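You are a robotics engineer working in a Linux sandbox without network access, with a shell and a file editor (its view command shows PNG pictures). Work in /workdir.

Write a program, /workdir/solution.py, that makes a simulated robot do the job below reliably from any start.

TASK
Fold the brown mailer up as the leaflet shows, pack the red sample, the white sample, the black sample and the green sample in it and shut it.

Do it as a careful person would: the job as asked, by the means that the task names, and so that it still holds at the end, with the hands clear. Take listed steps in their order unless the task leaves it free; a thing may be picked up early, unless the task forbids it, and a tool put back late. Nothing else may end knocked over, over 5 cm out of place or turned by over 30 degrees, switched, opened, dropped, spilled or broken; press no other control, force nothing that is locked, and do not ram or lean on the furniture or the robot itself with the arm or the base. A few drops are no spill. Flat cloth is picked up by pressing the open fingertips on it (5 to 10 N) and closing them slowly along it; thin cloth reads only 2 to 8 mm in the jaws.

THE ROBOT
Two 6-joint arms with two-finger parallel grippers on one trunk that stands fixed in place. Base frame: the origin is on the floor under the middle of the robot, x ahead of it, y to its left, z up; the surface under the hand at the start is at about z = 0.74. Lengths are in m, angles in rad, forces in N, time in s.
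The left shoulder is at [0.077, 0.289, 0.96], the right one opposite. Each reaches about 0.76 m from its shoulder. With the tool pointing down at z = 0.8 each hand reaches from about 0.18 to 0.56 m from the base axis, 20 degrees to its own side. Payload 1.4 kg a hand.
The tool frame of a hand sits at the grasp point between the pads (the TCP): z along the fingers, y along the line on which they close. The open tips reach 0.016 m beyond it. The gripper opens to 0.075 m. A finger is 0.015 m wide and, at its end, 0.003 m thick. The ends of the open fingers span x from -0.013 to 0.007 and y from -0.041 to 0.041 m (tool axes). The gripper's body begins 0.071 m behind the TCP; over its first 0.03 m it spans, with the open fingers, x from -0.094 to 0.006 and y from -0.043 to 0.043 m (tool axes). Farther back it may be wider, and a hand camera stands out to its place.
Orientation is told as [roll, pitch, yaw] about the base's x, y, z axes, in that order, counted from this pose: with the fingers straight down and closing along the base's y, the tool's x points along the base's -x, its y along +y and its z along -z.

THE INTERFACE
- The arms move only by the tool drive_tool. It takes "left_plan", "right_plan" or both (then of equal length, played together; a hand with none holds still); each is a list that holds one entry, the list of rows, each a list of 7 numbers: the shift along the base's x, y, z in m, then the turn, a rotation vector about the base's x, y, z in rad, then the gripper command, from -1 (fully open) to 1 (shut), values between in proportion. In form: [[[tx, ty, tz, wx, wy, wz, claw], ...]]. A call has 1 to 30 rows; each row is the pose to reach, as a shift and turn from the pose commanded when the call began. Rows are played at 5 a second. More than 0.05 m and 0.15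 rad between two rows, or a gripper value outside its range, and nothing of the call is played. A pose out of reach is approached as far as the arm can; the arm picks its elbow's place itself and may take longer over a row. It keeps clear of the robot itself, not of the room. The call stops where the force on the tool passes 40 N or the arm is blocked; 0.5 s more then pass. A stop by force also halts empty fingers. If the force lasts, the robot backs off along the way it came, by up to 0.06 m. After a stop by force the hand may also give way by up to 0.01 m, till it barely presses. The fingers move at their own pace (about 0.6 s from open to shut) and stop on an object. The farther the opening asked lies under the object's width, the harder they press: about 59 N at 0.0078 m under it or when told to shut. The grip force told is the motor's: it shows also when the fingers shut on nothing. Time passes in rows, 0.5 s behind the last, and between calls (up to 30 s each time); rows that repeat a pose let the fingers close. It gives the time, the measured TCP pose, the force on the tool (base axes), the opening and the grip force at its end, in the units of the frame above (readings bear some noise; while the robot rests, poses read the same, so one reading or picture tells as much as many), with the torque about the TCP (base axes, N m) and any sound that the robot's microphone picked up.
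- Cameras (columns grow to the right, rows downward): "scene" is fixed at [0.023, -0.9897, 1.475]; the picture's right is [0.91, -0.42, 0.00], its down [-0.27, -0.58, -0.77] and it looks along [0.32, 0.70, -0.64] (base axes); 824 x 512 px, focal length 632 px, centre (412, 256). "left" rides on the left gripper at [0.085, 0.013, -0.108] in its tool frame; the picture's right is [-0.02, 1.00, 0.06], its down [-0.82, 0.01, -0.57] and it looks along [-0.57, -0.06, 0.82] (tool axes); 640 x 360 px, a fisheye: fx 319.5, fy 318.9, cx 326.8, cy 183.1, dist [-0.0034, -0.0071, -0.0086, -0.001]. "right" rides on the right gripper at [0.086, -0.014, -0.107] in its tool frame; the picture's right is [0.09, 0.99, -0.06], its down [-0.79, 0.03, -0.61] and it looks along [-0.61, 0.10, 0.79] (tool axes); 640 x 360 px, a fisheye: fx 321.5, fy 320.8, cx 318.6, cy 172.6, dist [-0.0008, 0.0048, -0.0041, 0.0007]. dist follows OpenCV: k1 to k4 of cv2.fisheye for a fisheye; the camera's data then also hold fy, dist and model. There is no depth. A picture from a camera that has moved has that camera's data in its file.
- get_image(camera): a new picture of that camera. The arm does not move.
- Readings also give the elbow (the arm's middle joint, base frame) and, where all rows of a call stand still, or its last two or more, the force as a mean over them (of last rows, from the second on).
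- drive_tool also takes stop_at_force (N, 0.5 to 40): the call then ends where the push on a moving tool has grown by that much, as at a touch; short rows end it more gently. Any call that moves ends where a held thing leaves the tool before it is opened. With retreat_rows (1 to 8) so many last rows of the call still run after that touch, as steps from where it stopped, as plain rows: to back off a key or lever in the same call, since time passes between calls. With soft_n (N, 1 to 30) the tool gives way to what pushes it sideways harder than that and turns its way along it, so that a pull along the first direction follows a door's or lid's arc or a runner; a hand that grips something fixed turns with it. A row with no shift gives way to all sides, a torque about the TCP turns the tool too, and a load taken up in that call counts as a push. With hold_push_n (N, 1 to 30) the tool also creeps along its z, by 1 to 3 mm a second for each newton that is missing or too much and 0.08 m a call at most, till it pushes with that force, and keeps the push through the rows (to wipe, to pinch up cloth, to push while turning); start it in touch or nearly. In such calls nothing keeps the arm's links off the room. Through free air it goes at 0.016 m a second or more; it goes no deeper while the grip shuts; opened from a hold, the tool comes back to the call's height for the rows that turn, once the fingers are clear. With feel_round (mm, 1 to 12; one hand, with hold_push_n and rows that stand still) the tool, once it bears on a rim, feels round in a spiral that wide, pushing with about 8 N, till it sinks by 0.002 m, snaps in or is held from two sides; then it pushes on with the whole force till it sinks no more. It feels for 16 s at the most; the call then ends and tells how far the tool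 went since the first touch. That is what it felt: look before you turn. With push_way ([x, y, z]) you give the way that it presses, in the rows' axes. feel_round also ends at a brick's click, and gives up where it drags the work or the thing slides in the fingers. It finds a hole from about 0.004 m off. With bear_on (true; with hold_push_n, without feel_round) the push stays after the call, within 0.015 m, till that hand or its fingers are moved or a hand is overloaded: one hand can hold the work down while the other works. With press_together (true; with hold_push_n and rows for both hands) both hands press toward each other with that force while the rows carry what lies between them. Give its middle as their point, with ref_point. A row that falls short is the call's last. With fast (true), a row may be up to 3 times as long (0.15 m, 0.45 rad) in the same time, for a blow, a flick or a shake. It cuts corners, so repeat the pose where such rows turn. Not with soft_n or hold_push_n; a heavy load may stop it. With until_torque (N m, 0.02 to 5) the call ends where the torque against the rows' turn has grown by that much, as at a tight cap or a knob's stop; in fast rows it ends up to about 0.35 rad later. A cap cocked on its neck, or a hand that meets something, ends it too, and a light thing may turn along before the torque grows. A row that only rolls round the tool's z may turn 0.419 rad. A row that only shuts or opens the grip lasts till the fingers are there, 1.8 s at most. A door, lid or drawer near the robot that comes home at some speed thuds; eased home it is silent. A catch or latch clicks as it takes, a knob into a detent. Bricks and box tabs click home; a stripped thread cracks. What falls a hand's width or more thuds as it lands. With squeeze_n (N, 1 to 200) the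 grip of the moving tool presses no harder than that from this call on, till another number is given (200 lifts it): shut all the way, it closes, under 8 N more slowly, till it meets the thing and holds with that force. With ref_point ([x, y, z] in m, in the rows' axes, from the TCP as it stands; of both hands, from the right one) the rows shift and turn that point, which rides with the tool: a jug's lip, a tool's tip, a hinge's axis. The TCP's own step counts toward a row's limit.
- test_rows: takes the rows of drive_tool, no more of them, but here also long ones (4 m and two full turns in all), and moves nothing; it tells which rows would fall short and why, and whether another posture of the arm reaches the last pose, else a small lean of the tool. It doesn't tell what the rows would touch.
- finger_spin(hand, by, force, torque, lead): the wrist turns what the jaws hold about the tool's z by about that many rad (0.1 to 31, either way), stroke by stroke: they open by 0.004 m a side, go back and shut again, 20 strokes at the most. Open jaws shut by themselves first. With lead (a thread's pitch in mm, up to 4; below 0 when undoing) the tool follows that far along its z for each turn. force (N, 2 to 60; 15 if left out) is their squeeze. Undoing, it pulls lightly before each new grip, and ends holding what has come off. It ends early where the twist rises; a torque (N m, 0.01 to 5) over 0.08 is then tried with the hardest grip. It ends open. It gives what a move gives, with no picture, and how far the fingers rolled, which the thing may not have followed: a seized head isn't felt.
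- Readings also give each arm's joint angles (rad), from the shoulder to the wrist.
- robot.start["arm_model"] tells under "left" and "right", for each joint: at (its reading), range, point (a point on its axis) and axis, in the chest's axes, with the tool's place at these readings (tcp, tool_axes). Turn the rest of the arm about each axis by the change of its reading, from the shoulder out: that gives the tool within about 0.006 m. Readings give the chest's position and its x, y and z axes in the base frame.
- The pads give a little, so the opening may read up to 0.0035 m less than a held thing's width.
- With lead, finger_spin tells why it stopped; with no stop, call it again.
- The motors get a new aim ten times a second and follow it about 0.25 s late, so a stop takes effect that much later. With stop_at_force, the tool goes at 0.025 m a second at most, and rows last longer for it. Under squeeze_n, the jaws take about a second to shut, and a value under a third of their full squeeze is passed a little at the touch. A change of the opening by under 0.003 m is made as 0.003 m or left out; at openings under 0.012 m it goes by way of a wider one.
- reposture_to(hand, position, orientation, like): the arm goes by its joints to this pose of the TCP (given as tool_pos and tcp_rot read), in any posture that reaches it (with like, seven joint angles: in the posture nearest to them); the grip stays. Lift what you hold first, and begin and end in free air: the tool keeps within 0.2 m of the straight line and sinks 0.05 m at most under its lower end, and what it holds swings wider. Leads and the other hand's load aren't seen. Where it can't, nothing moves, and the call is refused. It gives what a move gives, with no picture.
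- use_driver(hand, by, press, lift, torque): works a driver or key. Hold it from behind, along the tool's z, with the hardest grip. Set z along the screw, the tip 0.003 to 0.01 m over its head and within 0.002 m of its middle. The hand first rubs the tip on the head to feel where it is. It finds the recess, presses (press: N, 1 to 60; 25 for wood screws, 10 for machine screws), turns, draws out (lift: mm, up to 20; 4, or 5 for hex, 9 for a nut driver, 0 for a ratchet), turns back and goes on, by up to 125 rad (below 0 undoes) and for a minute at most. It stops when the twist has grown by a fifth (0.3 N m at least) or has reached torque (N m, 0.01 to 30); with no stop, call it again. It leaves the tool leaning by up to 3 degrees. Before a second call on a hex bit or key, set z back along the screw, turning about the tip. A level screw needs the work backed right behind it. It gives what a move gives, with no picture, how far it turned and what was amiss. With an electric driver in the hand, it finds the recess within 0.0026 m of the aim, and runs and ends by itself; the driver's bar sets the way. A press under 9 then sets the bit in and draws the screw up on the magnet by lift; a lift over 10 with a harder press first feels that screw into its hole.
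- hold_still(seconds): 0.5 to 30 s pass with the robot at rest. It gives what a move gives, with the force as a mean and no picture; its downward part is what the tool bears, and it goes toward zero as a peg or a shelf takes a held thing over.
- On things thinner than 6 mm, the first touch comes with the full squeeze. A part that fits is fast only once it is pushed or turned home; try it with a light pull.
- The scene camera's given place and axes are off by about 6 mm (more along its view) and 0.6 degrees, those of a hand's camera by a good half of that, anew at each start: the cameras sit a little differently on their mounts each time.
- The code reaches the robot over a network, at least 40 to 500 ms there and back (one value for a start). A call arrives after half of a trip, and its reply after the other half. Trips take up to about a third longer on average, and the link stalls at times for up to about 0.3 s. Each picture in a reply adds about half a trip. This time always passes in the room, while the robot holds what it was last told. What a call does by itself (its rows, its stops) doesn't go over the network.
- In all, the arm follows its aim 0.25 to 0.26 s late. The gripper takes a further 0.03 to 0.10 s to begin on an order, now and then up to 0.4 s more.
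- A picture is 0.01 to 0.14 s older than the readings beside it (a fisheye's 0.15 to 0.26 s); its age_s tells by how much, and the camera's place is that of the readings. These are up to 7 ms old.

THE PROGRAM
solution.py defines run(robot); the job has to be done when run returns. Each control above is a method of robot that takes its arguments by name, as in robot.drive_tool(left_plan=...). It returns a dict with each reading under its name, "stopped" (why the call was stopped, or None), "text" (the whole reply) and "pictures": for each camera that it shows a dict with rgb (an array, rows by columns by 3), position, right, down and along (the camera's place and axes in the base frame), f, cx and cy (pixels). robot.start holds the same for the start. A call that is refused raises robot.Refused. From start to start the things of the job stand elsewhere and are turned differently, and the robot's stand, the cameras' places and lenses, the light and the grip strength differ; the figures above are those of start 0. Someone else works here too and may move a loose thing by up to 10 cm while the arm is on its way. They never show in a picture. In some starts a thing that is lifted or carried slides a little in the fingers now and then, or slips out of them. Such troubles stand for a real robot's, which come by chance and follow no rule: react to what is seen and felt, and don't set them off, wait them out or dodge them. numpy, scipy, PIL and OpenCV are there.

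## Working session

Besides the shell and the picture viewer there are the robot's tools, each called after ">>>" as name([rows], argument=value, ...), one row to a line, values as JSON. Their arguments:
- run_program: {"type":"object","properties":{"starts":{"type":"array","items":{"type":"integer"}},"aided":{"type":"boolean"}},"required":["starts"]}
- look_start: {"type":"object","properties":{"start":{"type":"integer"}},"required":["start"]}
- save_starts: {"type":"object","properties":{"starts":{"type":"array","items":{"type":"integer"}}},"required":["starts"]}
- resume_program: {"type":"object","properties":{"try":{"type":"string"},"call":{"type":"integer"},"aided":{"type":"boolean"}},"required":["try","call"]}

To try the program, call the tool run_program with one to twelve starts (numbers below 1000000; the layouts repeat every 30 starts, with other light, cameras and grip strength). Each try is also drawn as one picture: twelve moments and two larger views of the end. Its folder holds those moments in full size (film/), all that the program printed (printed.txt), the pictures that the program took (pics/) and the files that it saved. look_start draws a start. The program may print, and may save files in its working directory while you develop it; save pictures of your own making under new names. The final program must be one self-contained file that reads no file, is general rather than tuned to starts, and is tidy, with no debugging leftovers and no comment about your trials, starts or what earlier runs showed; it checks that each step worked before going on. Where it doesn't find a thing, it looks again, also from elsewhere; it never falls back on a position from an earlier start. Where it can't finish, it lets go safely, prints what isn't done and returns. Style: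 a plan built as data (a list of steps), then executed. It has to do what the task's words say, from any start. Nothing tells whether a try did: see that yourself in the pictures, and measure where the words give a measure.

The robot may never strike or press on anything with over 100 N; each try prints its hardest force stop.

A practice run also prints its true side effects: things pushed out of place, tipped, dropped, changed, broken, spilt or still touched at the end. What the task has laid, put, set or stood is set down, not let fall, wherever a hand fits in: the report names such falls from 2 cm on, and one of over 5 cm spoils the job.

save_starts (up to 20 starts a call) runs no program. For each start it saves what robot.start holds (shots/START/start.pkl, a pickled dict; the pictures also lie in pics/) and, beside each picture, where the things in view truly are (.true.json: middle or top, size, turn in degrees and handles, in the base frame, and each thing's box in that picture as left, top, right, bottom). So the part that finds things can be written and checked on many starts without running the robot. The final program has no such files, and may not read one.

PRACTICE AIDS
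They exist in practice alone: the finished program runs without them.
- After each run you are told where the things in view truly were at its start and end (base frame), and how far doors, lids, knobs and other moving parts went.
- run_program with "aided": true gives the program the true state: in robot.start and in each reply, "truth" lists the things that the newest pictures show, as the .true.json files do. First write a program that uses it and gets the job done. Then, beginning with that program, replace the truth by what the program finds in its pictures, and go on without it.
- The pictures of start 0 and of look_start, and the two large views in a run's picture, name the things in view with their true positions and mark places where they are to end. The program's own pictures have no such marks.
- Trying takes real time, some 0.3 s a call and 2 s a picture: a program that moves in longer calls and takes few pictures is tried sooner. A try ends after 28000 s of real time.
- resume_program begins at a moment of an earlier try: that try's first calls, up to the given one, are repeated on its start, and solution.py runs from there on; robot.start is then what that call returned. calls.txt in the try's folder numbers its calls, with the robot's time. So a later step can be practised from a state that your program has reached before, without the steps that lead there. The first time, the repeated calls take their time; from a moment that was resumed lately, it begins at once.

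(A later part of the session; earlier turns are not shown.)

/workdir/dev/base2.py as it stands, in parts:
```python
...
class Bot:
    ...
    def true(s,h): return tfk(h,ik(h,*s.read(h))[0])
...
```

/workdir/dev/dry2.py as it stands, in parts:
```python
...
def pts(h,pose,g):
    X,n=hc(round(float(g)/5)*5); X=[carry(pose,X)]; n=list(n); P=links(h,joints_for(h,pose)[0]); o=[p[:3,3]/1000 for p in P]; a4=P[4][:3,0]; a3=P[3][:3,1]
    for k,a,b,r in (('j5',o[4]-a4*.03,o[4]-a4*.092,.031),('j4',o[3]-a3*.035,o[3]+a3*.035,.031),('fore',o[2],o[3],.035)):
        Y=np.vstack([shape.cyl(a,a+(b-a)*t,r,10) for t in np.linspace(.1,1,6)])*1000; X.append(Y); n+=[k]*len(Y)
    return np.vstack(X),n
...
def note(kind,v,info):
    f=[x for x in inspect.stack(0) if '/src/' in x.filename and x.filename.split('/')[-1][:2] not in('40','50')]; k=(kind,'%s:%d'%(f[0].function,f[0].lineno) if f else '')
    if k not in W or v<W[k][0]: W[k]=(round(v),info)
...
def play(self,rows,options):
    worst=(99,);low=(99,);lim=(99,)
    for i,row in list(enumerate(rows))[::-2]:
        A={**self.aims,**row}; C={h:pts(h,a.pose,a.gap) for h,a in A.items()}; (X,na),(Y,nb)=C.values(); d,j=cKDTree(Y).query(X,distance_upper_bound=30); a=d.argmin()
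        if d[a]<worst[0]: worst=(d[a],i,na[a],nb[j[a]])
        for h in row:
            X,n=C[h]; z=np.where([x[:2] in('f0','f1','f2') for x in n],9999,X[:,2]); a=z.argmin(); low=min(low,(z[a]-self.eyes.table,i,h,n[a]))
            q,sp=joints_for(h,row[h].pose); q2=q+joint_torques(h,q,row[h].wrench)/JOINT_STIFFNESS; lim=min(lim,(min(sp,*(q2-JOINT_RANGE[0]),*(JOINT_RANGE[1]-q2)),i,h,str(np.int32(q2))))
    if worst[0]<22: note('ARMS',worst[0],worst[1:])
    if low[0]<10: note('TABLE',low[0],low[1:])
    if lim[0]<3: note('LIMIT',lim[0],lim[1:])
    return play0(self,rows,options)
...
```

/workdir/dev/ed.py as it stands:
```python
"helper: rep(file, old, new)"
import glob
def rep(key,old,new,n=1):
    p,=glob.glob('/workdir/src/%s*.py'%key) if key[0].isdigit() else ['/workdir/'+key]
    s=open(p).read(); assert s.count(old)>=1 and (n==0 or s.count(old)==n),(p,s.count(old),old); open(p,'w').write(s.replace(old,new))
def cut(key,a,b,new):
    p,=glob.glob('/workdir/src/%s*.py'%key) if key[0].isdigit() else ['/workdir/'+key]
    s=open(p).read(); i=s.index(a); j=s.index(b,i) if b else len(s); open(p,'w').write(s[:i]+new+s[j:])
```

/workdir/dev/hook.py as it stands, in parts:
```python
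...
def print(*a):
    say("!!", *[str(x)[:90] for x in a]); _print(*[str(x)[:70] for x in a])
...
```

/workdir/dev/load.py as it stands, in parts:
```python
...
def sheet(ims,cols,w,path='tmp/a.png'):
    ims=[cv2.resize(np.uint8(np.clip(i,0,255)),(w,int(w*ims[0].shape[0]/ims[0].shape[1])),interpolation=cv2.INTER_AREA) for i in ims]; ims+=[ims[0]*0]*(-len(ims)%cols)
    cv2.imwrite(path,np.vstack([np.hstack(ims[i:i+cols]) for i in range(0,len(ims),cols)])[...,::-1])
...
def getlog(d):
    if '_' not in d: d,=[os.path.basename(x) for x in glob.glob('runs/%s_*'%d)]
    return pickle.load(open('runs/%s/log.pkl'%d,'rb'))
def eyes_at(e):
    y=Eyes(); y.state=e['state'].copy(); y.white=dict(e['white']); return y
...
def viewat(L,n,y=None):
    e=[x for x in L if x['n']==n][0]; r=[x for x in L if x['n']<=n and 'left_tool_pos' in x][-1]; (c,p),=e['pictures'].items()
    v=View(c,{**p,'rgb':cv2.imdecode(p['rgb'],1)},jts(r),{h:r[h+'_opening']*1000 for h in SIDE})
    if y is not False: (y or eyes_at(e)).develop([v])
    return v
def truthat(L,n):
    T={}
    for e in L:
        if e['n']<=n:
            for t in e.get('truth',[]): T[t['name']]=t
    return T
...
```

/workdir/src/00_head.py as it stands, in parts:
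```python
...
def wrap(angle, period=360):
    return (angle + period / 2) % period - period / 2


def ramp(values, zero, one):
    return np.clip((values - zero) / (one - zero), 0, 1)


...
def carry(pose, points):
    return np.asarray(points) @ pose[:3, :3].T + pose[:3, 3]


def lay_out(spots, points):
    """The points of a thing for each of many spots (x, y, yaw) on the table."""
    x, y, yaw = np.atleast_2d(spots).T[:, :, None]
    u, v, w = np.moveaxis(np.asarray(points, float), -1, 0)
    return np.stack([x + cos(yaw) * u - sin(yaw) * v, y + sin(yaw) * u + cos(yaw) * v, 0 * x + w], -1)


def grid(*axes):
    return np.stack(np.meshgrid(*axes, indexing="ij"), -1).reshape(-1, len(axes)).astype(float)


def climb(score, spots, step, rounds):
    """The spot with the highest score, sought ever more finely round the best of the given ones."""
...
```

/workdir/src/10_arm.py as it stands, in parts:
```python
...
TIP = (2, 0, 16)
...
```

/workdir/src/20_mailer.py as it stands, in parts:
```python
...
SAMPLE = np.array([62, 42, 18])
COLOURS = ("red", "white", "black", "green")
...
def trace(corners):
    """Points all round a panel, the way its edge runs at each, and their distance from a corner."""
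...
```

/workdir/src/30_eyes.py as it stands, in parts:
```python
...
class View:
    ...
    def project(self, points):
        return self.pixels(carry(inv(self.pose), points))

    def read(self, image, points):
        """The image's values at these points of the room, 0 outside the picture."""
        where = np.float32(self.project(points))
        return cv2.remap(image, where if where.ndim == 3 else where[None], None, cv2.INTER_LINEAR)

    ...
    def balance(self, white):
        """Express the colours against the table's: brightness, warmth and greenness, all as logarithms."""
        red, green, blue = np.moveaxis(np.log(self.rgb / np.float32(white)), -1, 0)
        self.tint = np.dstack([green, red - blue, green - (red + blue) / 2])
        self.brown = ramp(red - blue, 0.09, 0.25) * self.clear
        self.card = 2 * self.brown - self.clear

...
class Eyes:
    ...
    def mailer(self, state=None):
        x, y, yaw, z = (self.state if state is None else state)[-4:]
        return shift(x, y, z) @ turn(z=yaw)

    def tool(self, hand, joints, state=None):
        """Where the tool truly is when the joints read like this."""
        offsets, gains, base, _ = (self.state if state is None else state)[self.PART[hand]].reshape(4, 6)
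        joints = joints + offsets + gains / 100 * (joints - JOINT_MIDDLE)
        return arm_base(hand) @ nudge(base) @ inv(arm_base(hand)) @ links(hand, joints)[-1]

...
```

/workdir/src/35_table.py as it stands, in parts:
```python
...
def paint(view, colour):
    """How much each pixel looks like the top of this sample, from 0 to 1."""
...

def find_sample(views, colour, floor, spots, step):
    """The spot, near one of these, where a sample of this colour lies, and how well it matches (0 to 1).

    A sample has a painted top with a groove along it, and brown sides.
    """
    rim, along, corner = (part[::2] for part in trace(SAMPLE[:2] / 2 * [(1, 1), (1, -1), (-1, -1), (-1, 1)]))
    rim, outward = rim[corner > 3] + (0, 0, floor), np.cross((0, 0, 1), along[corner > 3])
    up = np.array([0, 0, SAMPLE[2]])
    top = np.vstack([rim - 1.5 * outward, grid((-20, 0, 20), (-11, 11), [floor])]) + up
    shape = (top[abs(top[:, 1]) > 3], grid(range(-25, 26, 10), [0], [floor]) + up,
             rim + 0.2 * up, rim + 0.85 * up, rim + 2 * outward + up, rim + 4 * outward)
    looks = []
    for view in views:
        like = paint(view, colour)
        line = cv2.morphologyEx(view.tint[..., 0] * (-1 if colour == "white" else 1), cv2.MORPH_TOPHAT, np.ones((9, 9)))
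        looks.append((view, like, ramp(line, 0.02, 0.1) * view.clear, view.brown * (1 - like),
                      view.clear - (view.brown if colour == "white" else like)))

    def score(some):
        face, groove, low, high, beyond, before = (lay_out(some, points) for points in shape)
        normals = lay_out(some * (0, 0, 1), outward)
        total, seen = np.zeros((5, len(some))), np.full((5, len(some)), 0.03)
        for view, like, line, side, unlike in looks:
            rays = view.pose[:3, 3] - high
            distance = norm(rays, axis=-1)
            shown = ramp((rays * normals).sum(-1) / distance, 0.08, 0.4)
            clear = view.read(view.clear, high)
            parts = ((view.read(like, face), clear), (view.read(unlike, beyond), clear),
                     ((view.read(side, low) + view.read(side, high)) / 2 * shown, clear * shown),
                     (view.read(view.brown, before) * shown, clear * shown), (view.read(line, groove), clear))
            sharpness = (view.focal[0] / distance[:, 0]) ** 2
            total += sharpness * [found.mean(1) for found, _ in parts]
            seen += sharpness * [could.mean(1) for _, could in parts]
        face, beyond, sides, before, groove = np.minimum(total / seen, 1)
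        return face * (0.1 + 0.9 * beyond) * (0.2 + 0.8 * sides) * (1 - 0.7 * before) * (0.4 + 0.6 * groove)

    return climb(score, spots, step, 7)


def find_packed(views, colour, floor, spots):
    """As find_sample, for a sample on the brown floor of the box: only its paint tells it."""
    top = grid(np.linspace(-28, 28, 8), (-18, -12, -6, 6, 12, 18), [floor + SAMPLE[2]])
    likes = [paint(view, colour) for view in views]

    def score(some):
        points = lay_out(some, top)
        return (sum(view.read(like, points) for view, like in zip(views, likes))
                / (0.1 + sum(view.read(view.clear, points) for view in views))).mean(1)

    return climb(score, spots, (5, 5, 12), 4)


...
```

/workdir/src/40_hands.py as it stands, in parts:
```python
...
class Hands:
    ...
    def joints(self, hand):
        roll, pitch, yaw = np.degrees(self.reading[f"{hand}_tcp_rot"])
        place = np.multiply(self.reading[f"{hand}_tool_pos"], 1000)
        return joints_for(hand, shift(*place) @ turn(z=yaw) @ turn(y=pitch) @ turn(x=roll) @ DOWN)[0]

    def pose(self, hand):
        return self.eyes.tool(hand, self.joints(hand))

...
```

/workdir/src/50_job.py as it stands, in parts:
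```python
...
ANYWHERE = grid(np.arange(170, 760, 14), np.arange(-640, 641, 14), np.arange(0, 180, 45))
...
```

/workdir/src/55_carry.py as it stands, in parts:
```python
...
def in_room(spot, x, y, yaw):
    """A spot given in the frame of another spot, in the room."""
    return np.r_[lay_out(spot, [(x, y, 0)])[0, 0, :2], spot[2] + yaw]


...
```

```bash
cd /workdir && dev/o
```

```text
12:34
== 063_start1
a1 w44 front [ 4 40] rear [38 40] short [ 0 -2 -1] F [0 0] box [380   2   0]
a13 w52 front [ 3 38] rear [34 17] short [ 0 -2  1] F [ -7 -12] box [380   2   0]
a18 w72 front [ 2 37] rear [26 -1] short [-7 -2 -1] F [  5 -30] box [380   2   0]
a26 w85 front [ 2 34] rear [ 23 -22] short [-9  0 -4] F [ 19 -38] box [380   2   0]
a38 w99 front [ 1 34] rear [ 16 -42] short [-6  0 -2] F [ 28 -36] box [380   2   0]
a48 w114 front [ 0 34] rear [ 12 -58] short [-3  0 -2] F [ 39 -35] box [380   2   0]
a51 w115 front [ 1 41] rear [  3 -64] short [-3  0 -1] F [ 34 -43] box [380   2   0]
a61 w119 front [ 1 41] rear [  3 -67] short [-5  0  1] F [ 39 -38] box [380   2   0]
a70 w118 front [ 1 43] rear [  3 -66] short [-4  0  0] F [ 44 -37] box [380   2   0]
a69 w103 front [ 6 43] rear [  0 -66] short [-5 -1 -2] F [-10 -43] box [380   2   0]
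a78 w99 front [10 20] rear [  0 -66] short [-4  0  1] F [ -8 -49] box [380   2   0]
a85 w94 front [9 3] rear [  1 -67] short [-5  0  3] F [ -4 -49] box [380   2   0]
a91 w89 front [10 -7] rear [  0 -65] short [-3  2  4] F [   0 -140] box [380   2   1]
   gauge lid 65 true 90.9
   gauge lid 64 true 90.9
!! shut the lid: it does not look done
#535 808s 17 shut the lid | [3
#535 808s 17 shut the lid | [380   2   1 741] F89 B91 LID91 TK89 lW93 lO90 lT93 lI86 rW92 rO90 rT93 rI86
```

```bash
cd /workdir; dev/tr 059_start1 510 526; dev/tr 059_start1 171 181; python - <<'E'
exec(open('/workdir/dev/load.py').read())
L=getlog('059_start1')
for e in L:
    if e['n'] in (510,514,522): print(e['n'], e['state'][-4:], e['folds']['lid'])
    if e['n'] in (174,522): print(e['stopped'])
E
```

```text
510 visit L -71,124,169 g73 R -71,-125,170 g75  |
514 let_go L -72,127,170 g73 R -86,-118,170 g75  |
516 let_go L -88,129,280 g73  |
518 let_go R -102,-118,281 g75  |
520 visit L -69,124,170 g73  |
521 visit R -68,-126,169 g75  |
522 shut_lid L -43,122,16 g50 stopped in row 26 (left hand): the force on the tool passed its limit  |
523 start_afr  |
524 start_afr  |
525 shut_lid L -47,124,11 g50  |

171 fold_ear L -2,35,-4 g0 F2,1,23 R 76,-168,29 g0  | rbe8
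172 fold_ear R 84,-172,14 g0  |
174 fold_ear L 0,26,5 g0 R 82,-61,10 g0 stopped in row 17 (right hand): the force on the tool passed its limit | M(392,68,739,3,0) rbe171
175 start_afr  |
176 start_afr R 82,-61,9 g0 F-4,-3,0  |
177 fold_ear L -1,33,-3 g0 F0,0,24 R 83,-90,75 g0 F-5,-2,-1  | rbe99
179 visit R -73,-126,168 g75  |
stopped in row 17 (right hand): the force on the tool passed its limit at 40 N (the readings are from after the stop); the commanded pose is now the measured one
510 [380.    2.4   1.  740.6] 90
514 [387.2   2.2   4.1 740.6] 58
522 [387.2   2.2   4.1 740.6] 58
stopped in row 26 (left hand): the force on the tool passed its limit at 106 N (the readings are from after the stop); the commanded pose is now the measured one
```

```bash
cd /workdir && ls shots | tr '\n' ' '; cat > tmp/cl.py <<'E'
import json,glob,pickle,numpy as np
C={}
for s in range(30):
    T={}
    for f in glob.glob(f'shots/{s}/**/*.true.json',recursive=True):
        d=json.load(open(f)); d=d if isinstance(d,list) else d.get('things',d)
        for t in d: T[t['name']]=t
    for f in sorted(glob.glob(f'runs/049_start{s}/log.pkl')+glob.glob(f'runs/059_start{s}/log.pkl')):
        for e in pickle.load(open(f,'rb'))[:25]:
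            for t in e.get('truth',[]): T.setdefault(t['name'],t)
    C[s]={k:t for k,t in T.items() if 'mailer' not in k and 'sample' not in k}
pickle.dump(C,open('tmp/clutter.pkl','wb'))
N={}
for s,c in C.items():
    for k,t in c.items(): N.setdefault(k,[]).append(t)
for k,v in N.items(): print(k,len(v),np.int32(np.mean([t['size'] for t in v],0)*1000))
for s,c in C.items(): print(s,' '.join('%s(%d,%d)'%(k[:5],t['centre'][0]*1000,t['centre'][1]*1000) for k,t in c.items() if abs(t['centre'][1])<.56))
E
python tmp/cl.py
```

```text
0 1 10 11 12 13 14 15 16 17 18 19 2 20 21 22 23 24 25 26 27 28 29 3 4 5 6 7 8 9 white spirit bottle 8 [ 76  76 246]
wood stain tin 2 [108 108 118]
glue bottle 8 [ 66  41 175]
leaflet 1 [420 193 265]
0 
1 white(462,-540)
2 glue (551,-409)
3 white(291,-559)
4 glue (462,535)
5 white(420,530) leafl(700,-399)
6 
7 
8 glue (235,-505)
9 glue (401,-550)
10 
11 
12 white(439,-428)
13 
14 
15 glue (274,528)
16 glue (383,-425) white(546,-373)
17 
18 
19 
20 
21 
22 
23 
24 wood (383,-417) glue (542,-395)
25 glue (340,-520)
26 
27 
28 
29 
```

```bash
cd /workdir && python - <<'E'
s=open('dev/dry2.py').read()
s=s.replace("    if worst[0]<22:","""    if 'wide' in sys.argv:
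        for h in rows[0]:
            X=np.vstack([carry(inv(self.eyes.mailer()),pts(h,r[h].pose,r[h].gap)[0]) for r in rows[::-2]]); X=X[X[:,2]<255]
            if len(X):
                p=X[abs(X[:,1]).argmax()]
                if abs(p[1])>325: note('WIDE',-abs(p[1]),(h,np.int32(p)))
    if worst[0]<22:""")
open('dev/dry2.py','w').write(s)
E
python dev/dry2.py 390,0,0 wide steps=3-10; python dev/dry2.py 390,0,0 wide steps=16-17
```

```text
== 390,0,0 260s 74 calls
  WIDE calibrate:109 -347 left [ 25 346 170]
  WIDE fold_ear:47 -341 right [ 110 -341  148]
  WIDE fold_ear:48 -338 left [-26 337 123]
  WIDE roll_side:157 -439 right [  87 -438  168]
  WIDE build_box:170 -348 left [ 23 347 254]
== 390,0,0 95s 32 calls
  WIDE crease_lid:43 -423 right [ 163 -422  179]
  WIDE fold_wing:31 -404 right [ 203 -403  139]
  WIDE fold_wing:32 -359 right [ 110 -358  152]
  WIDE fold_wing:33 -333 right [  57 -332  152]
  WIDE fold_wing:37 -347 left [ 55 347 152]
  WIDE crease_lid:49 -393 right [ 138 -392  212]
  WIDE crease_lid:54 -397 left [148 396 147]
  WIDE crease_lid:56 -416 left [ 85 416 197]
  WIDE lid_creased:61 -401 left [ 90 400 205]
  WIDE tuck_flap:97 -365 left [-25 365 188]
  WIDE tuck_flap:112 -376 left [ 59 375 184]
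  WIDE lid_is_shut:126 -365 left [-17 365 197]
```

```bash
cd /workdir && cat > tmp/c2.py <<'E'
exec(open('/workdir/dev/load.py').read())
ims=[]
for d,c,lo in (('059_start0','white',247),('059_start4','red',248),('059_start6','white',38),('059_start3','black',283)):
    L=getlog(d); ns=[e['n'] for e in L if e['n']>lo and e['call']=='get_image' and e['where']=='look' and 'scene' not in e['pictures']]
    ns=[n for n in ns if not any(x['n'] in(n-1,n+1) and x['where']=='look' for x in L)]
    n=ns[0]; v=viewat(L,n); y=eyes_at([e for e in L if e['n']==n][0]); t=truthat(L,n)[c+' sample']; s=np.r_[np.multiply(t['centre'][:2],1000),t['yaw']]
    sp,m=find_sample([v],c,y.table,s+grid(np.arange(-24,25,12),np.arange(-24,25,12),(-30,0,30)),(6,6,18)); print(d,n,s,sp,round(m,2))
    im=v.rgb.copy()*(0.6+0.4*v.clear[...,None]); p=v.project(np.r_[s[:2],y.table+9]); 
    for q in v.project(lay_out(s,grid((-31,31),(-21,21),(y.table,y.table+18)))[0]): cv2.circle(im,tuple(np.int32(q)),1,(0,0,255),-1)
    x0,y0=np.int32(np.clip(p-(90,70),0,(460,220))); ims+=[im[y0:y0+140,x0:x0+180],np.dstack([paint(v,c),v.brown,0*v.brown])[y0:y0+140,x0:x0+180]*255]
sheet(ims,4,360)
E
python tmp/c2.py
```

```text
059_start0 251 [ 220. -310.   16.] [ 231.  -306.7   10.8] 0.24
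059_start4 252 [ 238. -347.  -10.] [ 239.2 -336.6  -10.6] 0.19
059_start6 42 [547.  80. -42.] [564.7  98.3 -39.3] 0.22
059_start3 287 [ 384.  438. -121.] [ 385.6  435.8 -121.8] 0.86
```

View /workdir/tmp/a.png

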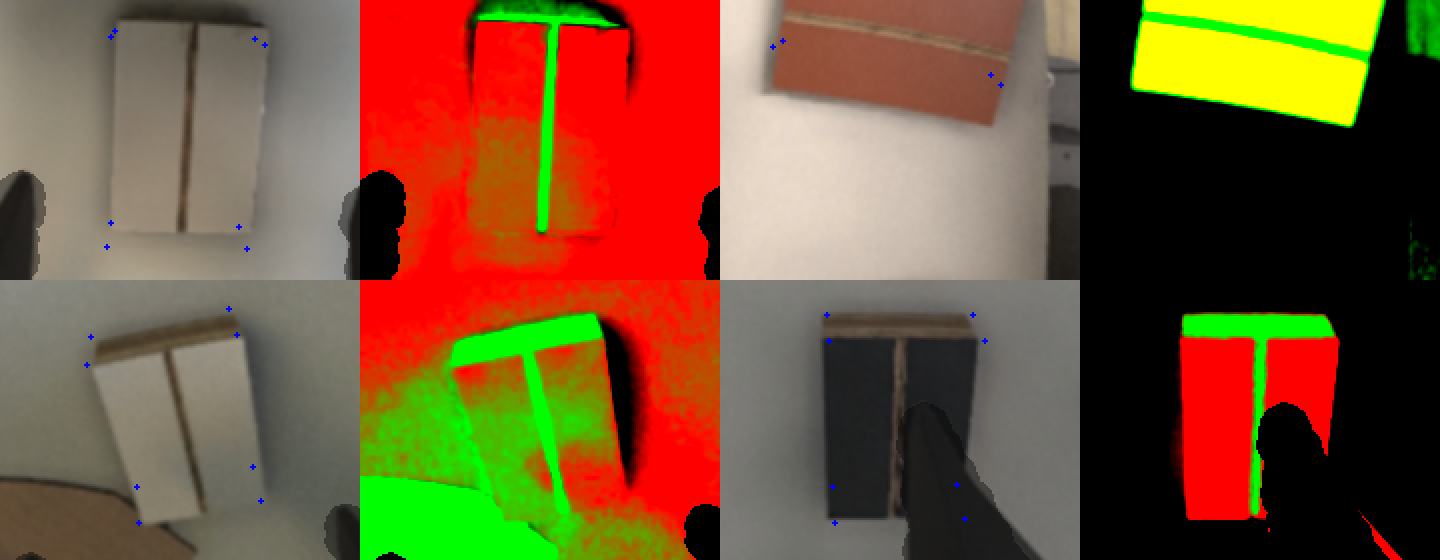

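```bash
cd /workdir && cat > tmp/p.py <<'E'
exec(open('dev/ed.py').read())
cut('35','def find_sample(','def find_packed','''def find_sample(views, colour, floor, spots, step):
    """The spot, near one of these, where a sample of this colour lies, and how well it matches (0 to 1).

    A sample has a painted top with a groove along it, and brown sides.
    """
    rim, along, corner = (part[::2] for part in trace(SAMPLE[:2] / 2 * [(1, 1), (1, -1), (-1, -1), (-1, 1)]))
    rim, outward = rim[corner > 3] + (0, 0, floor), np.cross((0, 0, 1), along[corner > 3])
    up = np.array([0, 0, SAMPLE[2]])
    top = np.vstack([rim - 1.5 * outward, grid((-20, 0, 20), (-11, 11), [floor])]) + up
    shape = (top[abs(top[:, 1]) > 3], grid(np.linspace(-29, 29, 8), [0], [floor]) + up,
             rim + 0.2 * up, rim + 0.85 * up, rim + 2 * outward + up, rim + 4 * outward)
    looks = []
    for view in views:
        like = paint(view, colour)
        line = view.tint[..., 0] * (-1 if colour == "white" else 1)
        line = cv2.morphologyEx(line, cv2.MORPH_TOPHAT, np.ones((9, 9)))
        line = ramp(line, 0.03, 0.1) * line / (cv2.dilate(line, np.ones((5, 5))) + 1e-6) * view.clear
        line = np.maximum(line, 0.5 * ramp(cv2.GaussianBlur(line, (0, 0), 3), 0.05, 0.3))
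        looks.append((view, like, line, view.brown * (1 - like),
                      view.clear - (view.brown if colour == "white" else like)))

    def score(some):
        face, groove, low, high, beyond, before = (lay_out(some, points) for points in shape)
        normals = lay_out(some * (0, 0, 1), outward)
        total, seen = np.full((5, len(some)), 0.01), np.full((5, len(some)), 0.05)
        for view, like, line, side, unlike in looks:
            rays = view.pose[:3, 3] - high
            distance = norm(rays, axis=-1)
            shown = ramp((rays * normals).sum(-1) / distance, 0.08, 0.4)
            clear = view.read(view.clear, high)
            sides = (view.read(side, low) + view.read(side, high)) / 2
            parts = ((view.read(like, face), clear), (view.read(unlike, beyond), clear),
                     (sides * shown + 0.015 * clear, clear * (shown + 0.025)),
                     (view.read(view.brown, before) * shown, clear * shown),
                     (view.read(line, groove), view.read(view.clear, groove)))
            sharpness = (view.focal[0] / distance[:, 0]) ** 2
            total += sharpness * [found.mean(1) for found, _ in parts]
            seen += sharpness * [could.mean(1) for _, could in parts]
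        face, beyond, sides, before, groove = np.minimum(total / seen, 1)
        return face * (0.1 + 0.9 * beyond) * (0.2 + 0.8 * sides) * (1 - 0.7 * before) * (0.15 + 0.85 * groove)

    return climb(score, spots, step, 7)


''')
E
python tmp/p.py; cat > tmp/c3.py <<'E'
exec(open('/workdir/dev/load.py').read())
from multiprocessing import Pool
rng=np.random.default_rng(0); near=grid(np.arange(-24,25,8),np.arange(-24,25,8),(-24,-12,0,12,24))
def work(d):
    L=getlog(d); out=[]; ns=[e['n'] for e in L if e['call']=='get_image' and e['where']=='look' and 'scene' not in e['pictures']]
    ns=[n for n in ns if not any(x['n'] in(n-1,n+1) and x['where']=='look' for x in L)]
    def tr(n,c):
        t=truthat(L,n).get(c+' sample'); return t and np.r_[np.multiply(t['centre'][:2],1000),t['yaw']]
    for n in ns:
        v=viewat(L,n); y=eyes_at([e for e in L if e['n']==n][0]); tip=carry(y.tool(v.camera,v.joints[v.camera]),TIP)
        c=min(COLOURS,key=lambda c:norm(tr(n,c)[:2]-tip[:2])); s=tr(n,c)
        if 'local' in sys.argv:
            P=lay_out(s,grid(range(-60,61,5),range(-60,61,5),[y.table]))[0]; seen=v.read(v.rgb,P)[v.read(v.clear,P)>.99]; v.balance(np.median(seen[seen[:,2]>=np.percentile(seen[:,2],40)],0))
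        sp,m=find_sample([v],c,y.table,s+rng.normal(0,4,3)+near,(4,4,8)); out.append(('close',d,n,c,norm(sp[:2]-s[:2]),abs(wrap(sp[2]-s[2],180)),m))
        sp,m=find_sample([v],c,y.table,in_room(s,0,85,0)+near,(4,4,8)); out.append(('neg',d,n,c,norm(sp[:2]-s[:2]),0,m))
    y=eyes_at([e for e in L if e['n']==22][0]); V=[viewat(L,e['n'],y) for e in L if 0<e['n']<=21 and e['call']=='get_image' and e['where']=='survey']
    for c in COLOURS:
        s=tr(21,c); sp,m=find_sample(V,c,y.table,ANYWHERE,(6,6,18)); out.append(('survey',d,0,c,norm(sp[:2]-s[:2]),abs(wrap(sp[2]-s[2],180)),m))
        sp,m=find_sample(V,c,y.table,ANYWHERE[norm(ANYWHERE[:,:2]-s[:2],axis=1)>70],(6,6,18)); out.append(('sneg',d,0,c,norm(sp[:2]-s[:2]),0,m))
    return out
R=sum(Pool(4).map(work,[os.path.basename(x) for r in sys.argv[1].split(',') for x in glob.glob('runs/%s_*'%r)]),[])
for k in ('close','neg','survey','sneg'):
    for c in COLOURS:
        X=np.array([r[4:] for r in R if r[0]==k and r[3]==c]); print(k,c,len(X),'err %.1f/%.1f ang %.0f'%(np.median(X[:,0]),X[:,0].max(),X[:,1].max()) if 'neg' not in k else '','match',np.int32(100*np.percentile(X[:,2],(0,10,50,90,100))))
for r in R:
    if 'neg' not in r[0] and (r[4]>7 or r[5]>5 or r[6]<.2): print(*r[:4],np.round(r[4:],2)*(1,1,100))
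E
nproc; time python tmp/c3.py 059 local
```

```text
2
close red 27 err 2.2/12.7 ang 1 match [34 41 58 77 80]
close white 27 err 2.2/5.9 ang 3 match [38 42 56 63 65]
close black 25 err 2.3/4.5 ang 1 match [31 35 66 81 85]
close green 23 err 2.1/3.8 ang 4 match [29 35 50 66 76]
neg red 27  match [0 0 0 1 1]
neg white 27  match [ 3  4  6 16 19]
neg black 25  match [0 0 0 1 1]
neg green 23  match [0 0 0 1 1]
survey red 8 err 1.5/4.0 ang 1 match [17 19 23 28 32]
survey white 8 err 1.8/481.0 ang 68 match [17 25 30 36 36]
survey black 8 err 2.1/4.7 ang 2 match [17 20 26 38 42]
survey green 8 err 3.7/6.0 ang 3 match [ 6  9 13 19 25]
sneg red 8  match [0 0 1 3 4]
sneg white 8  match [13 13 15 17 17]
sneg black 8  match [4 4 6 7 8]
sneg green 8  match [0 0 0 3 5]
survey 059_start8 0 green [ 6.   0.7 14. ]
survey 059_start6 0 green [ 3.2  3.  11. ]
close 059_start4 252 red [12.7  0.7 35. ]
survey 059_start4 0 white [481.   68.5  17. ]
survey 059_start3 0 red [ 0.1  0.6 18. ]
survey 059_start3 0 green [ 4.7  1.4 12. ]
survey 059_start5 0 green [ 2.4  1.4 16. ]
survey 059_start2 0 black [ 4.7  0.3 17. ]
survey 059_start2 0 green [2.9 2.5 7. ]
survey 059_start1 0 green [ 4.1  0.6 12. ]
survey 059_start0 0 red [ 2.6  1.  20. ]
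survey 059_start0 0 green [ 3.3  3.2 17. ]
real	1m11.204s
user	2m16.824s
sys	0m2.632s
```

```bash
cd /workdir && wc -l src/*.py && cat src/00_head.py src/10_arm.py src/20_mailer.py
```

```text
  100 src/00_head.py
   85 src/10_arm.py
   72 src/20_mailer.py
  271 src/30_eyes.py
  129 src/35_table.py
  152 src/40_hands.py
  130 src/50_job.py
  157 src/55_carry.py
  113 src/57_slide.py
  196 src/60_fold.py
  132 src/70_lid.py
   39 src/80_plan.py
 1576 total
"""Fold a flat mailer into a box, pack four samples in it and shut it.

The job is the list of steps that make_plan() returns, at the end of this file.
Lengths are in mm, angles in degrees, forces in N and torques in N mm; a pose is a 4 x 4 matrix.
The mailer's frame has its origin in the middle of the floor panel, x toward the lid and z up.
Moves on the mailer are written for the left hand and mirrored for the right one.
"""
import re
from collections import namedtuple
from contextlib import suppress
from functools import lru_cache, partial

import cv2
import numpy as np
from numpy.linalg import inv, norm, solve
from scipy import ndimage
from scipy.linalg import block_diag
from scipy.spatial import cKDTree

# ---------------------------------------------------------------- geometry


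def cos(angle):
    return np.cos(np.radians(angle))


def sin(angle):
    return np.sin(np.radians(angle))


def atan(y, x):
    return np.degrees(np.arctan2(y, x))


def wrap(angle, period=360):
    return (angle + period / 2) % period - period / 2


def ramp(values, zero, one):
    return np.clip((values - zero) / (one - zero), 0, 1)


def shift(x=0, y=0, z=0):
    pose = np.eye(4)
    pose[:3, 3] = x, y, z
    return pose


def turn(x=0, y=0, z=0):
    """The pose that turns by this rotation vector."""
    pose = np.eye(4)
    pose[:3, :3] = cv2.Rodrigues(np.radians([x, y, z]))[0]
    return pose


def turn_of(pose):
    return np.degrees(cv2.Rodrigues(pose[:3, :3].copy())[0].ravel())


def nudge(six):
    return shift(*six[:3]) @ turn(*six[3:])


def change(first, second):
    """The shift and the turn, in the outer axes, that lead from one pose to another."""
    return np.r_[second[:3, 3] - first[:3, 3], turn_of(second @ inv(first))]


def between(first, second, share):
    step = change(first, second) * share
    pose = turn(*step[3:]) @ first
    pose[:3, 3] = first[:3, 3] + step[:3]
    return pose


def carry(pose, points):
    return np.asarray(points) @ pose[:3, :3].T + pose[:3, 3]


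def lay_out(spots, points):
    """The points of a thing for each of many spots (x, y, yaw) on the table."""
    x, y, yaw = np.atleast_2d(spots).T[:, :, None]
    u, v, w = np.moveaxis(np.asarray(points, float), -1, 0)
    return np.stack([x + cos(yaw) * u - sin(yaw) * v, y + sin(yaw) * u + cos(yaw) * v, 0 * x + w], -1)


def grid(*axes):
    return np.stack(np.meshgrid(*axes, indexing="ij"), -1).reshape(-1, len(axes)).astype(float)


def climb(score, spots, step, rounds):
    """The spot with the highest score, sought ever more finely round the best of the given ones."""
    around = grid(*[(-1, 0, 1)] * 3) * step
    for finer in 0.6 ** np.arange(rounds + 1):
        scores = np.concatenate([score(part) for part in np.array_split(spots, 1 + len(spots) // 2000)])
        best = spots[np.argsort(-scores)[:max(3, int(24 * finer))]]
        spots = (best[:, None] + around * finer).reshape(-1, 3)
    return best[0], scores.max()


# ---------------------------------------------------------------- the arms

SIDE = {"left": 1, "right": -1}
OTHER = {"left": "right", "right": "left"}
DOWN = np.diag([-1.0, 1, -1, 1])
UPPER_ARM, FOREARM, ELBOW_BEND, WRIST = 264, 252.2, 13.76, 74
WRIST_TO_TOOL = shift(44, 0, 166.7)
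JOINT_RANGE = np.array([(-143, 143), (-88, 118), (2, 175), (-88, 88), (-88, 88), (-118, 118)]).T
JOINT_MIDDLE = np.array([0, 40, 86, 40, 0, 0])
JOINT_STIFFNESS = np.radians([80e3, 80e3, 80e3, 10e3, 10e3, 10e3])
JOINT_LAG = np.array([0.27, 0.27, 0.27, 0.3, 0.25, 0.3])
WIDEST = 75
TIP = (2, 0, 16)


def arm_base(hand):
    return shift(60, 300 * SIDE[hand], 960)


def links(hand, joints):
    """The poses of the six joints and of the tool."""
    poses = [arm_base(hand) @ turn(z=joints[0])]
    for link in (shift(x=20) @ turn(y=joints[1]),
                 shift(z=UPPER_ARM) @ turn(y=joints[2] - ELBOW_BEND),
                 shift(z=FOREARM) @ turn(y=joints[3] + ELBOW_BEND),
                 shift(z=WRIST) @ turn(x=joints[4]),
                 turn(z=joints[5]),
                 WRIST_TO_TOOL):
        poses.append(poses[-1] @ link)
    return poses


def joints_for(hand, pose):
    """The joint angles for a pose of the tool, and about how many degrees they have to spare."""
    wrist = inv(arm_base(hand)) @ pose @ inv(WRIST_TO_TOOL)
    swing = atan(wrist[1, 3], wrist[0, 3])
    wrist = turn(z=-swing) @ wrist
    pitch = atan(wrist[0, 2], wrist[2, 2]) % 360
    out, up = wrist[0, 3] - 20 - WRIST * sin(pitch), wrist[2, 3] - WRIST * cos(pitch)
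    bend = (out ** 2 + up ** 2 - UPPER_ARM ** 2 - FOREARM ** 2) / (2 * UPPER_ARM * FOREARM)
    bend = np.degrees(np.arccos(np.clip(bend, -1, 1)))
    shoulder = atan(out, up) - atan(FOREARM * sin(bend), UPPER_ARM + FOREARM * cos(bend))
    elbow = bend + ELBOW_BEND
    joints = np.array([swing, shoulder, elbow, pitch - shoulder - elbow,
                       atan(-wrist[1, 2], norm(wrist[1, :2])), atan(wrist[1, 0], wrist[1, 1])])
    stretch = (UPPER_ARM + FOREARM - np.hypot(out, up)) / 2
    return joints, min(*(joints - JOINT_RANGE[0]), *(JOINT_RANGE[1] - joints), stretch)


def joint_torques(hand, joints, wrench):
    *poses, tool = links(hand, joints)
    return np.array([pose[:3, axis] @ (np.cross(tool[:3, 3] - pose[:3, 3], wrench[:3]) + wrench[3:])
                     for pose, axis in zip(poses, (2, 1, 1, 1, 0, 2))])


@lru_cache(None)
def hand_balls(gap):
    """Balls (x, y, z, radius) that cover a hand, in its tool frame; the last two are the camera."""
    balls = []
    for z in range(12, -70, -9):
        half = 1.5 + 0.1 * (16 - z)
        back = np.interp(z, (-50, -47, -39, -22, 0, 16), (-93, -75, -55, -33, -13, -2))
        for x in np.linspace(3, back + 4, int(-back / 10) + 2):
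            balls += [(x, side * (gap / 2 + half), z, np.hypot(half, 5)) for side in (1, -1)]
    balls += [(x, y, -78, 13) for x in np.linspace(-86, -2, 6) for y in np.linspace(-40, 40, 5)]
    balls += [(-44, 0, z, 31) for z in (-110, -130, -150, -175)]
    return np.array(balls + [(10, 0, -123, 16), (40, 0, -123, 16), (87, -9, -117, 27), (87, 9, -117, 27)])


def before_trunk(balls):
    """About how far the balls keep out of the room that the robot guards before its trunk."""
    x, _, z, radius = balls.T
    return np.maximum(x - radius - 176, 2 * (z - radius - 865)).min()


def arm_balls(hand, pose, gap):
    """Balls that cover a hand and its arm."""
    _, shoulder, elbow, wrist, knuckle = links(hand, joints_for(hand, pose)[0])[:5]
    balls = hand_balls(round(gap)).copy()
    balls[:, :3] = carry(pose, balls[:, :3])
    bones = ((shoulder, elbow, 9), (elbow, wrist, 9), (wrist, knuckle, 3), (knuckle, knuckle @ shift(x=-65), 3))
    arm = [(*point, 40) for a, b, count in bones for point in np.linspace(a[:3, 3], b[:3, 3], count)]
    return np.r_[arm, balls]


# ---------------------------------------------------------------- the mailer and the samples

CARD = 3
SAMPLE = np.array([62, 42, 18])
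COLOURS = ("red", "white", "black", "green")
Panel = namedtuple("Panel", "parent hinge outward corners")


def cut_blank():
    """The panels of the flat blank. Each hangs on its parent by a crease through the point hinge."""
    def whole(half):
        return half + [(x, -y) for x, y in reversed(half)]

    panels = {
        "floor": Panel(None, None, None, whole([(-64, 103.2), (64, 103.2)])),
        "front": Panel("floor", (-64, 0), (-1, 0), whole([(-126.4, 100), (-64, 100)])),
        "back": Panel("floor", (64, 0), (1, 0), whole([(64, 100), (127.2, 100)])),
        "lid": Panel("back", (127.2, 0), (1, 0), whole([(127.2, 92), (251.5, 92)])),
        "flap": Panel("lid", (251.5, 0), (1, 0), whole([(251.5, 88), (293, 87), (303, 83), (308, 72)])),
    }
    for hand, side in SIDE.items():
        for name, parent, corners in (
                ("front ear", "front", [(-124.5, 100), (-121.5, 133), (-110, 159.7), (-67, 159.7), (-66, 100)]),
                ("back ear", "back", [(66, 100), (67, 159.7), (110, 159.7), (121.5, 133), (124.5, 100)]),
                ("outer", "floor", [(-64.5, 103.2), (-64.5, 166.2), (64.5, 166.2), (64.5, 103.2)]),
                ("top", f"{hand} outer", [(-60.5, 166.2), (-60.5, 173.1), (60.5, 173.1), (60.5, 166.2)]),
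                ("inner", f"{hand} top", [(-60.5, 173.1), (-58.5, 233.2), (-45, 233.2), (-45, 236.1), (-22, 236.1),
                                          (-22, 233.2), (22, 233.2), (22, 236.1), (45, 236.1), (45, 233.2),
                                          (58.5, 233.2), (60.5, 173.1)]),
                ("wing", "lid", [(129, 92), (131, 103), (138.5, 114), (148, 124), (163, 135), (182, 145.7),
                                 (226.5, 145.7), (244, 92)])):
            panels[f"{hand} {name}"] = Panel(parent, (0, side * corners[0][1]), (0, side),
                                             [(x, side * y) for x, y in corners])
    return panels


def trace(corners):
    """Points all round a panel, the way its edge runs at each, and their distance from a corner."""
    rows = []
    for a, b in zip(np.array(corners), np.roll(corners, -1, 0)):
        length = norm(b - a)
        for along in np.linspace(0, length, int(length / 5) + 1, endpoint=False):
            rows.append([*(a + (b - a) * along / length), 0, *((b - a) / length), 0, min(along, length - along)])
    rows = np.array(rows)
    return rows[:, :3], rows[:, 3:6], rows[:, 6]


PANELS = cut_blank()
EDGES = {name: trace(panel.corners) for name, panel in PANELS.items()}


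def panel_poses(folds):
    """Where the folds (panel: angle at its crease) take each panel from its place in the flat blank."""
    poses = {"floor": np.eye(4)}
    for name, (parent, hinge, outward, _) in PANELS.items():
        if parent:
            angle = folds.get(name, 0)
            bend = turn(outward[1] * angle, -outward[0] * angle)
            poses[name] = poses[parent] @ shift(*hinge) @ bend @ shift(-hinge[0], -hinge[1])
    return poses


def card_points(folds, pitch):
    """Points spread evenly over the card."""
    flat = grid(np.arange(-120, 310, pitch), np.r_[-np.arange(pitch, 234, pitch), np.arange(0, 234, pitch)], [0])
    points = []
    for name, pose in panel_poses(folds).items():
        outline = np.float32(PANELS[name].corners)
        points.append(carry(pose, flat[[cv2.pointPolygonTest(outline, (x, y), False) > 0 for x, y, _ in flat]]))
    return np.vstack(points)
```

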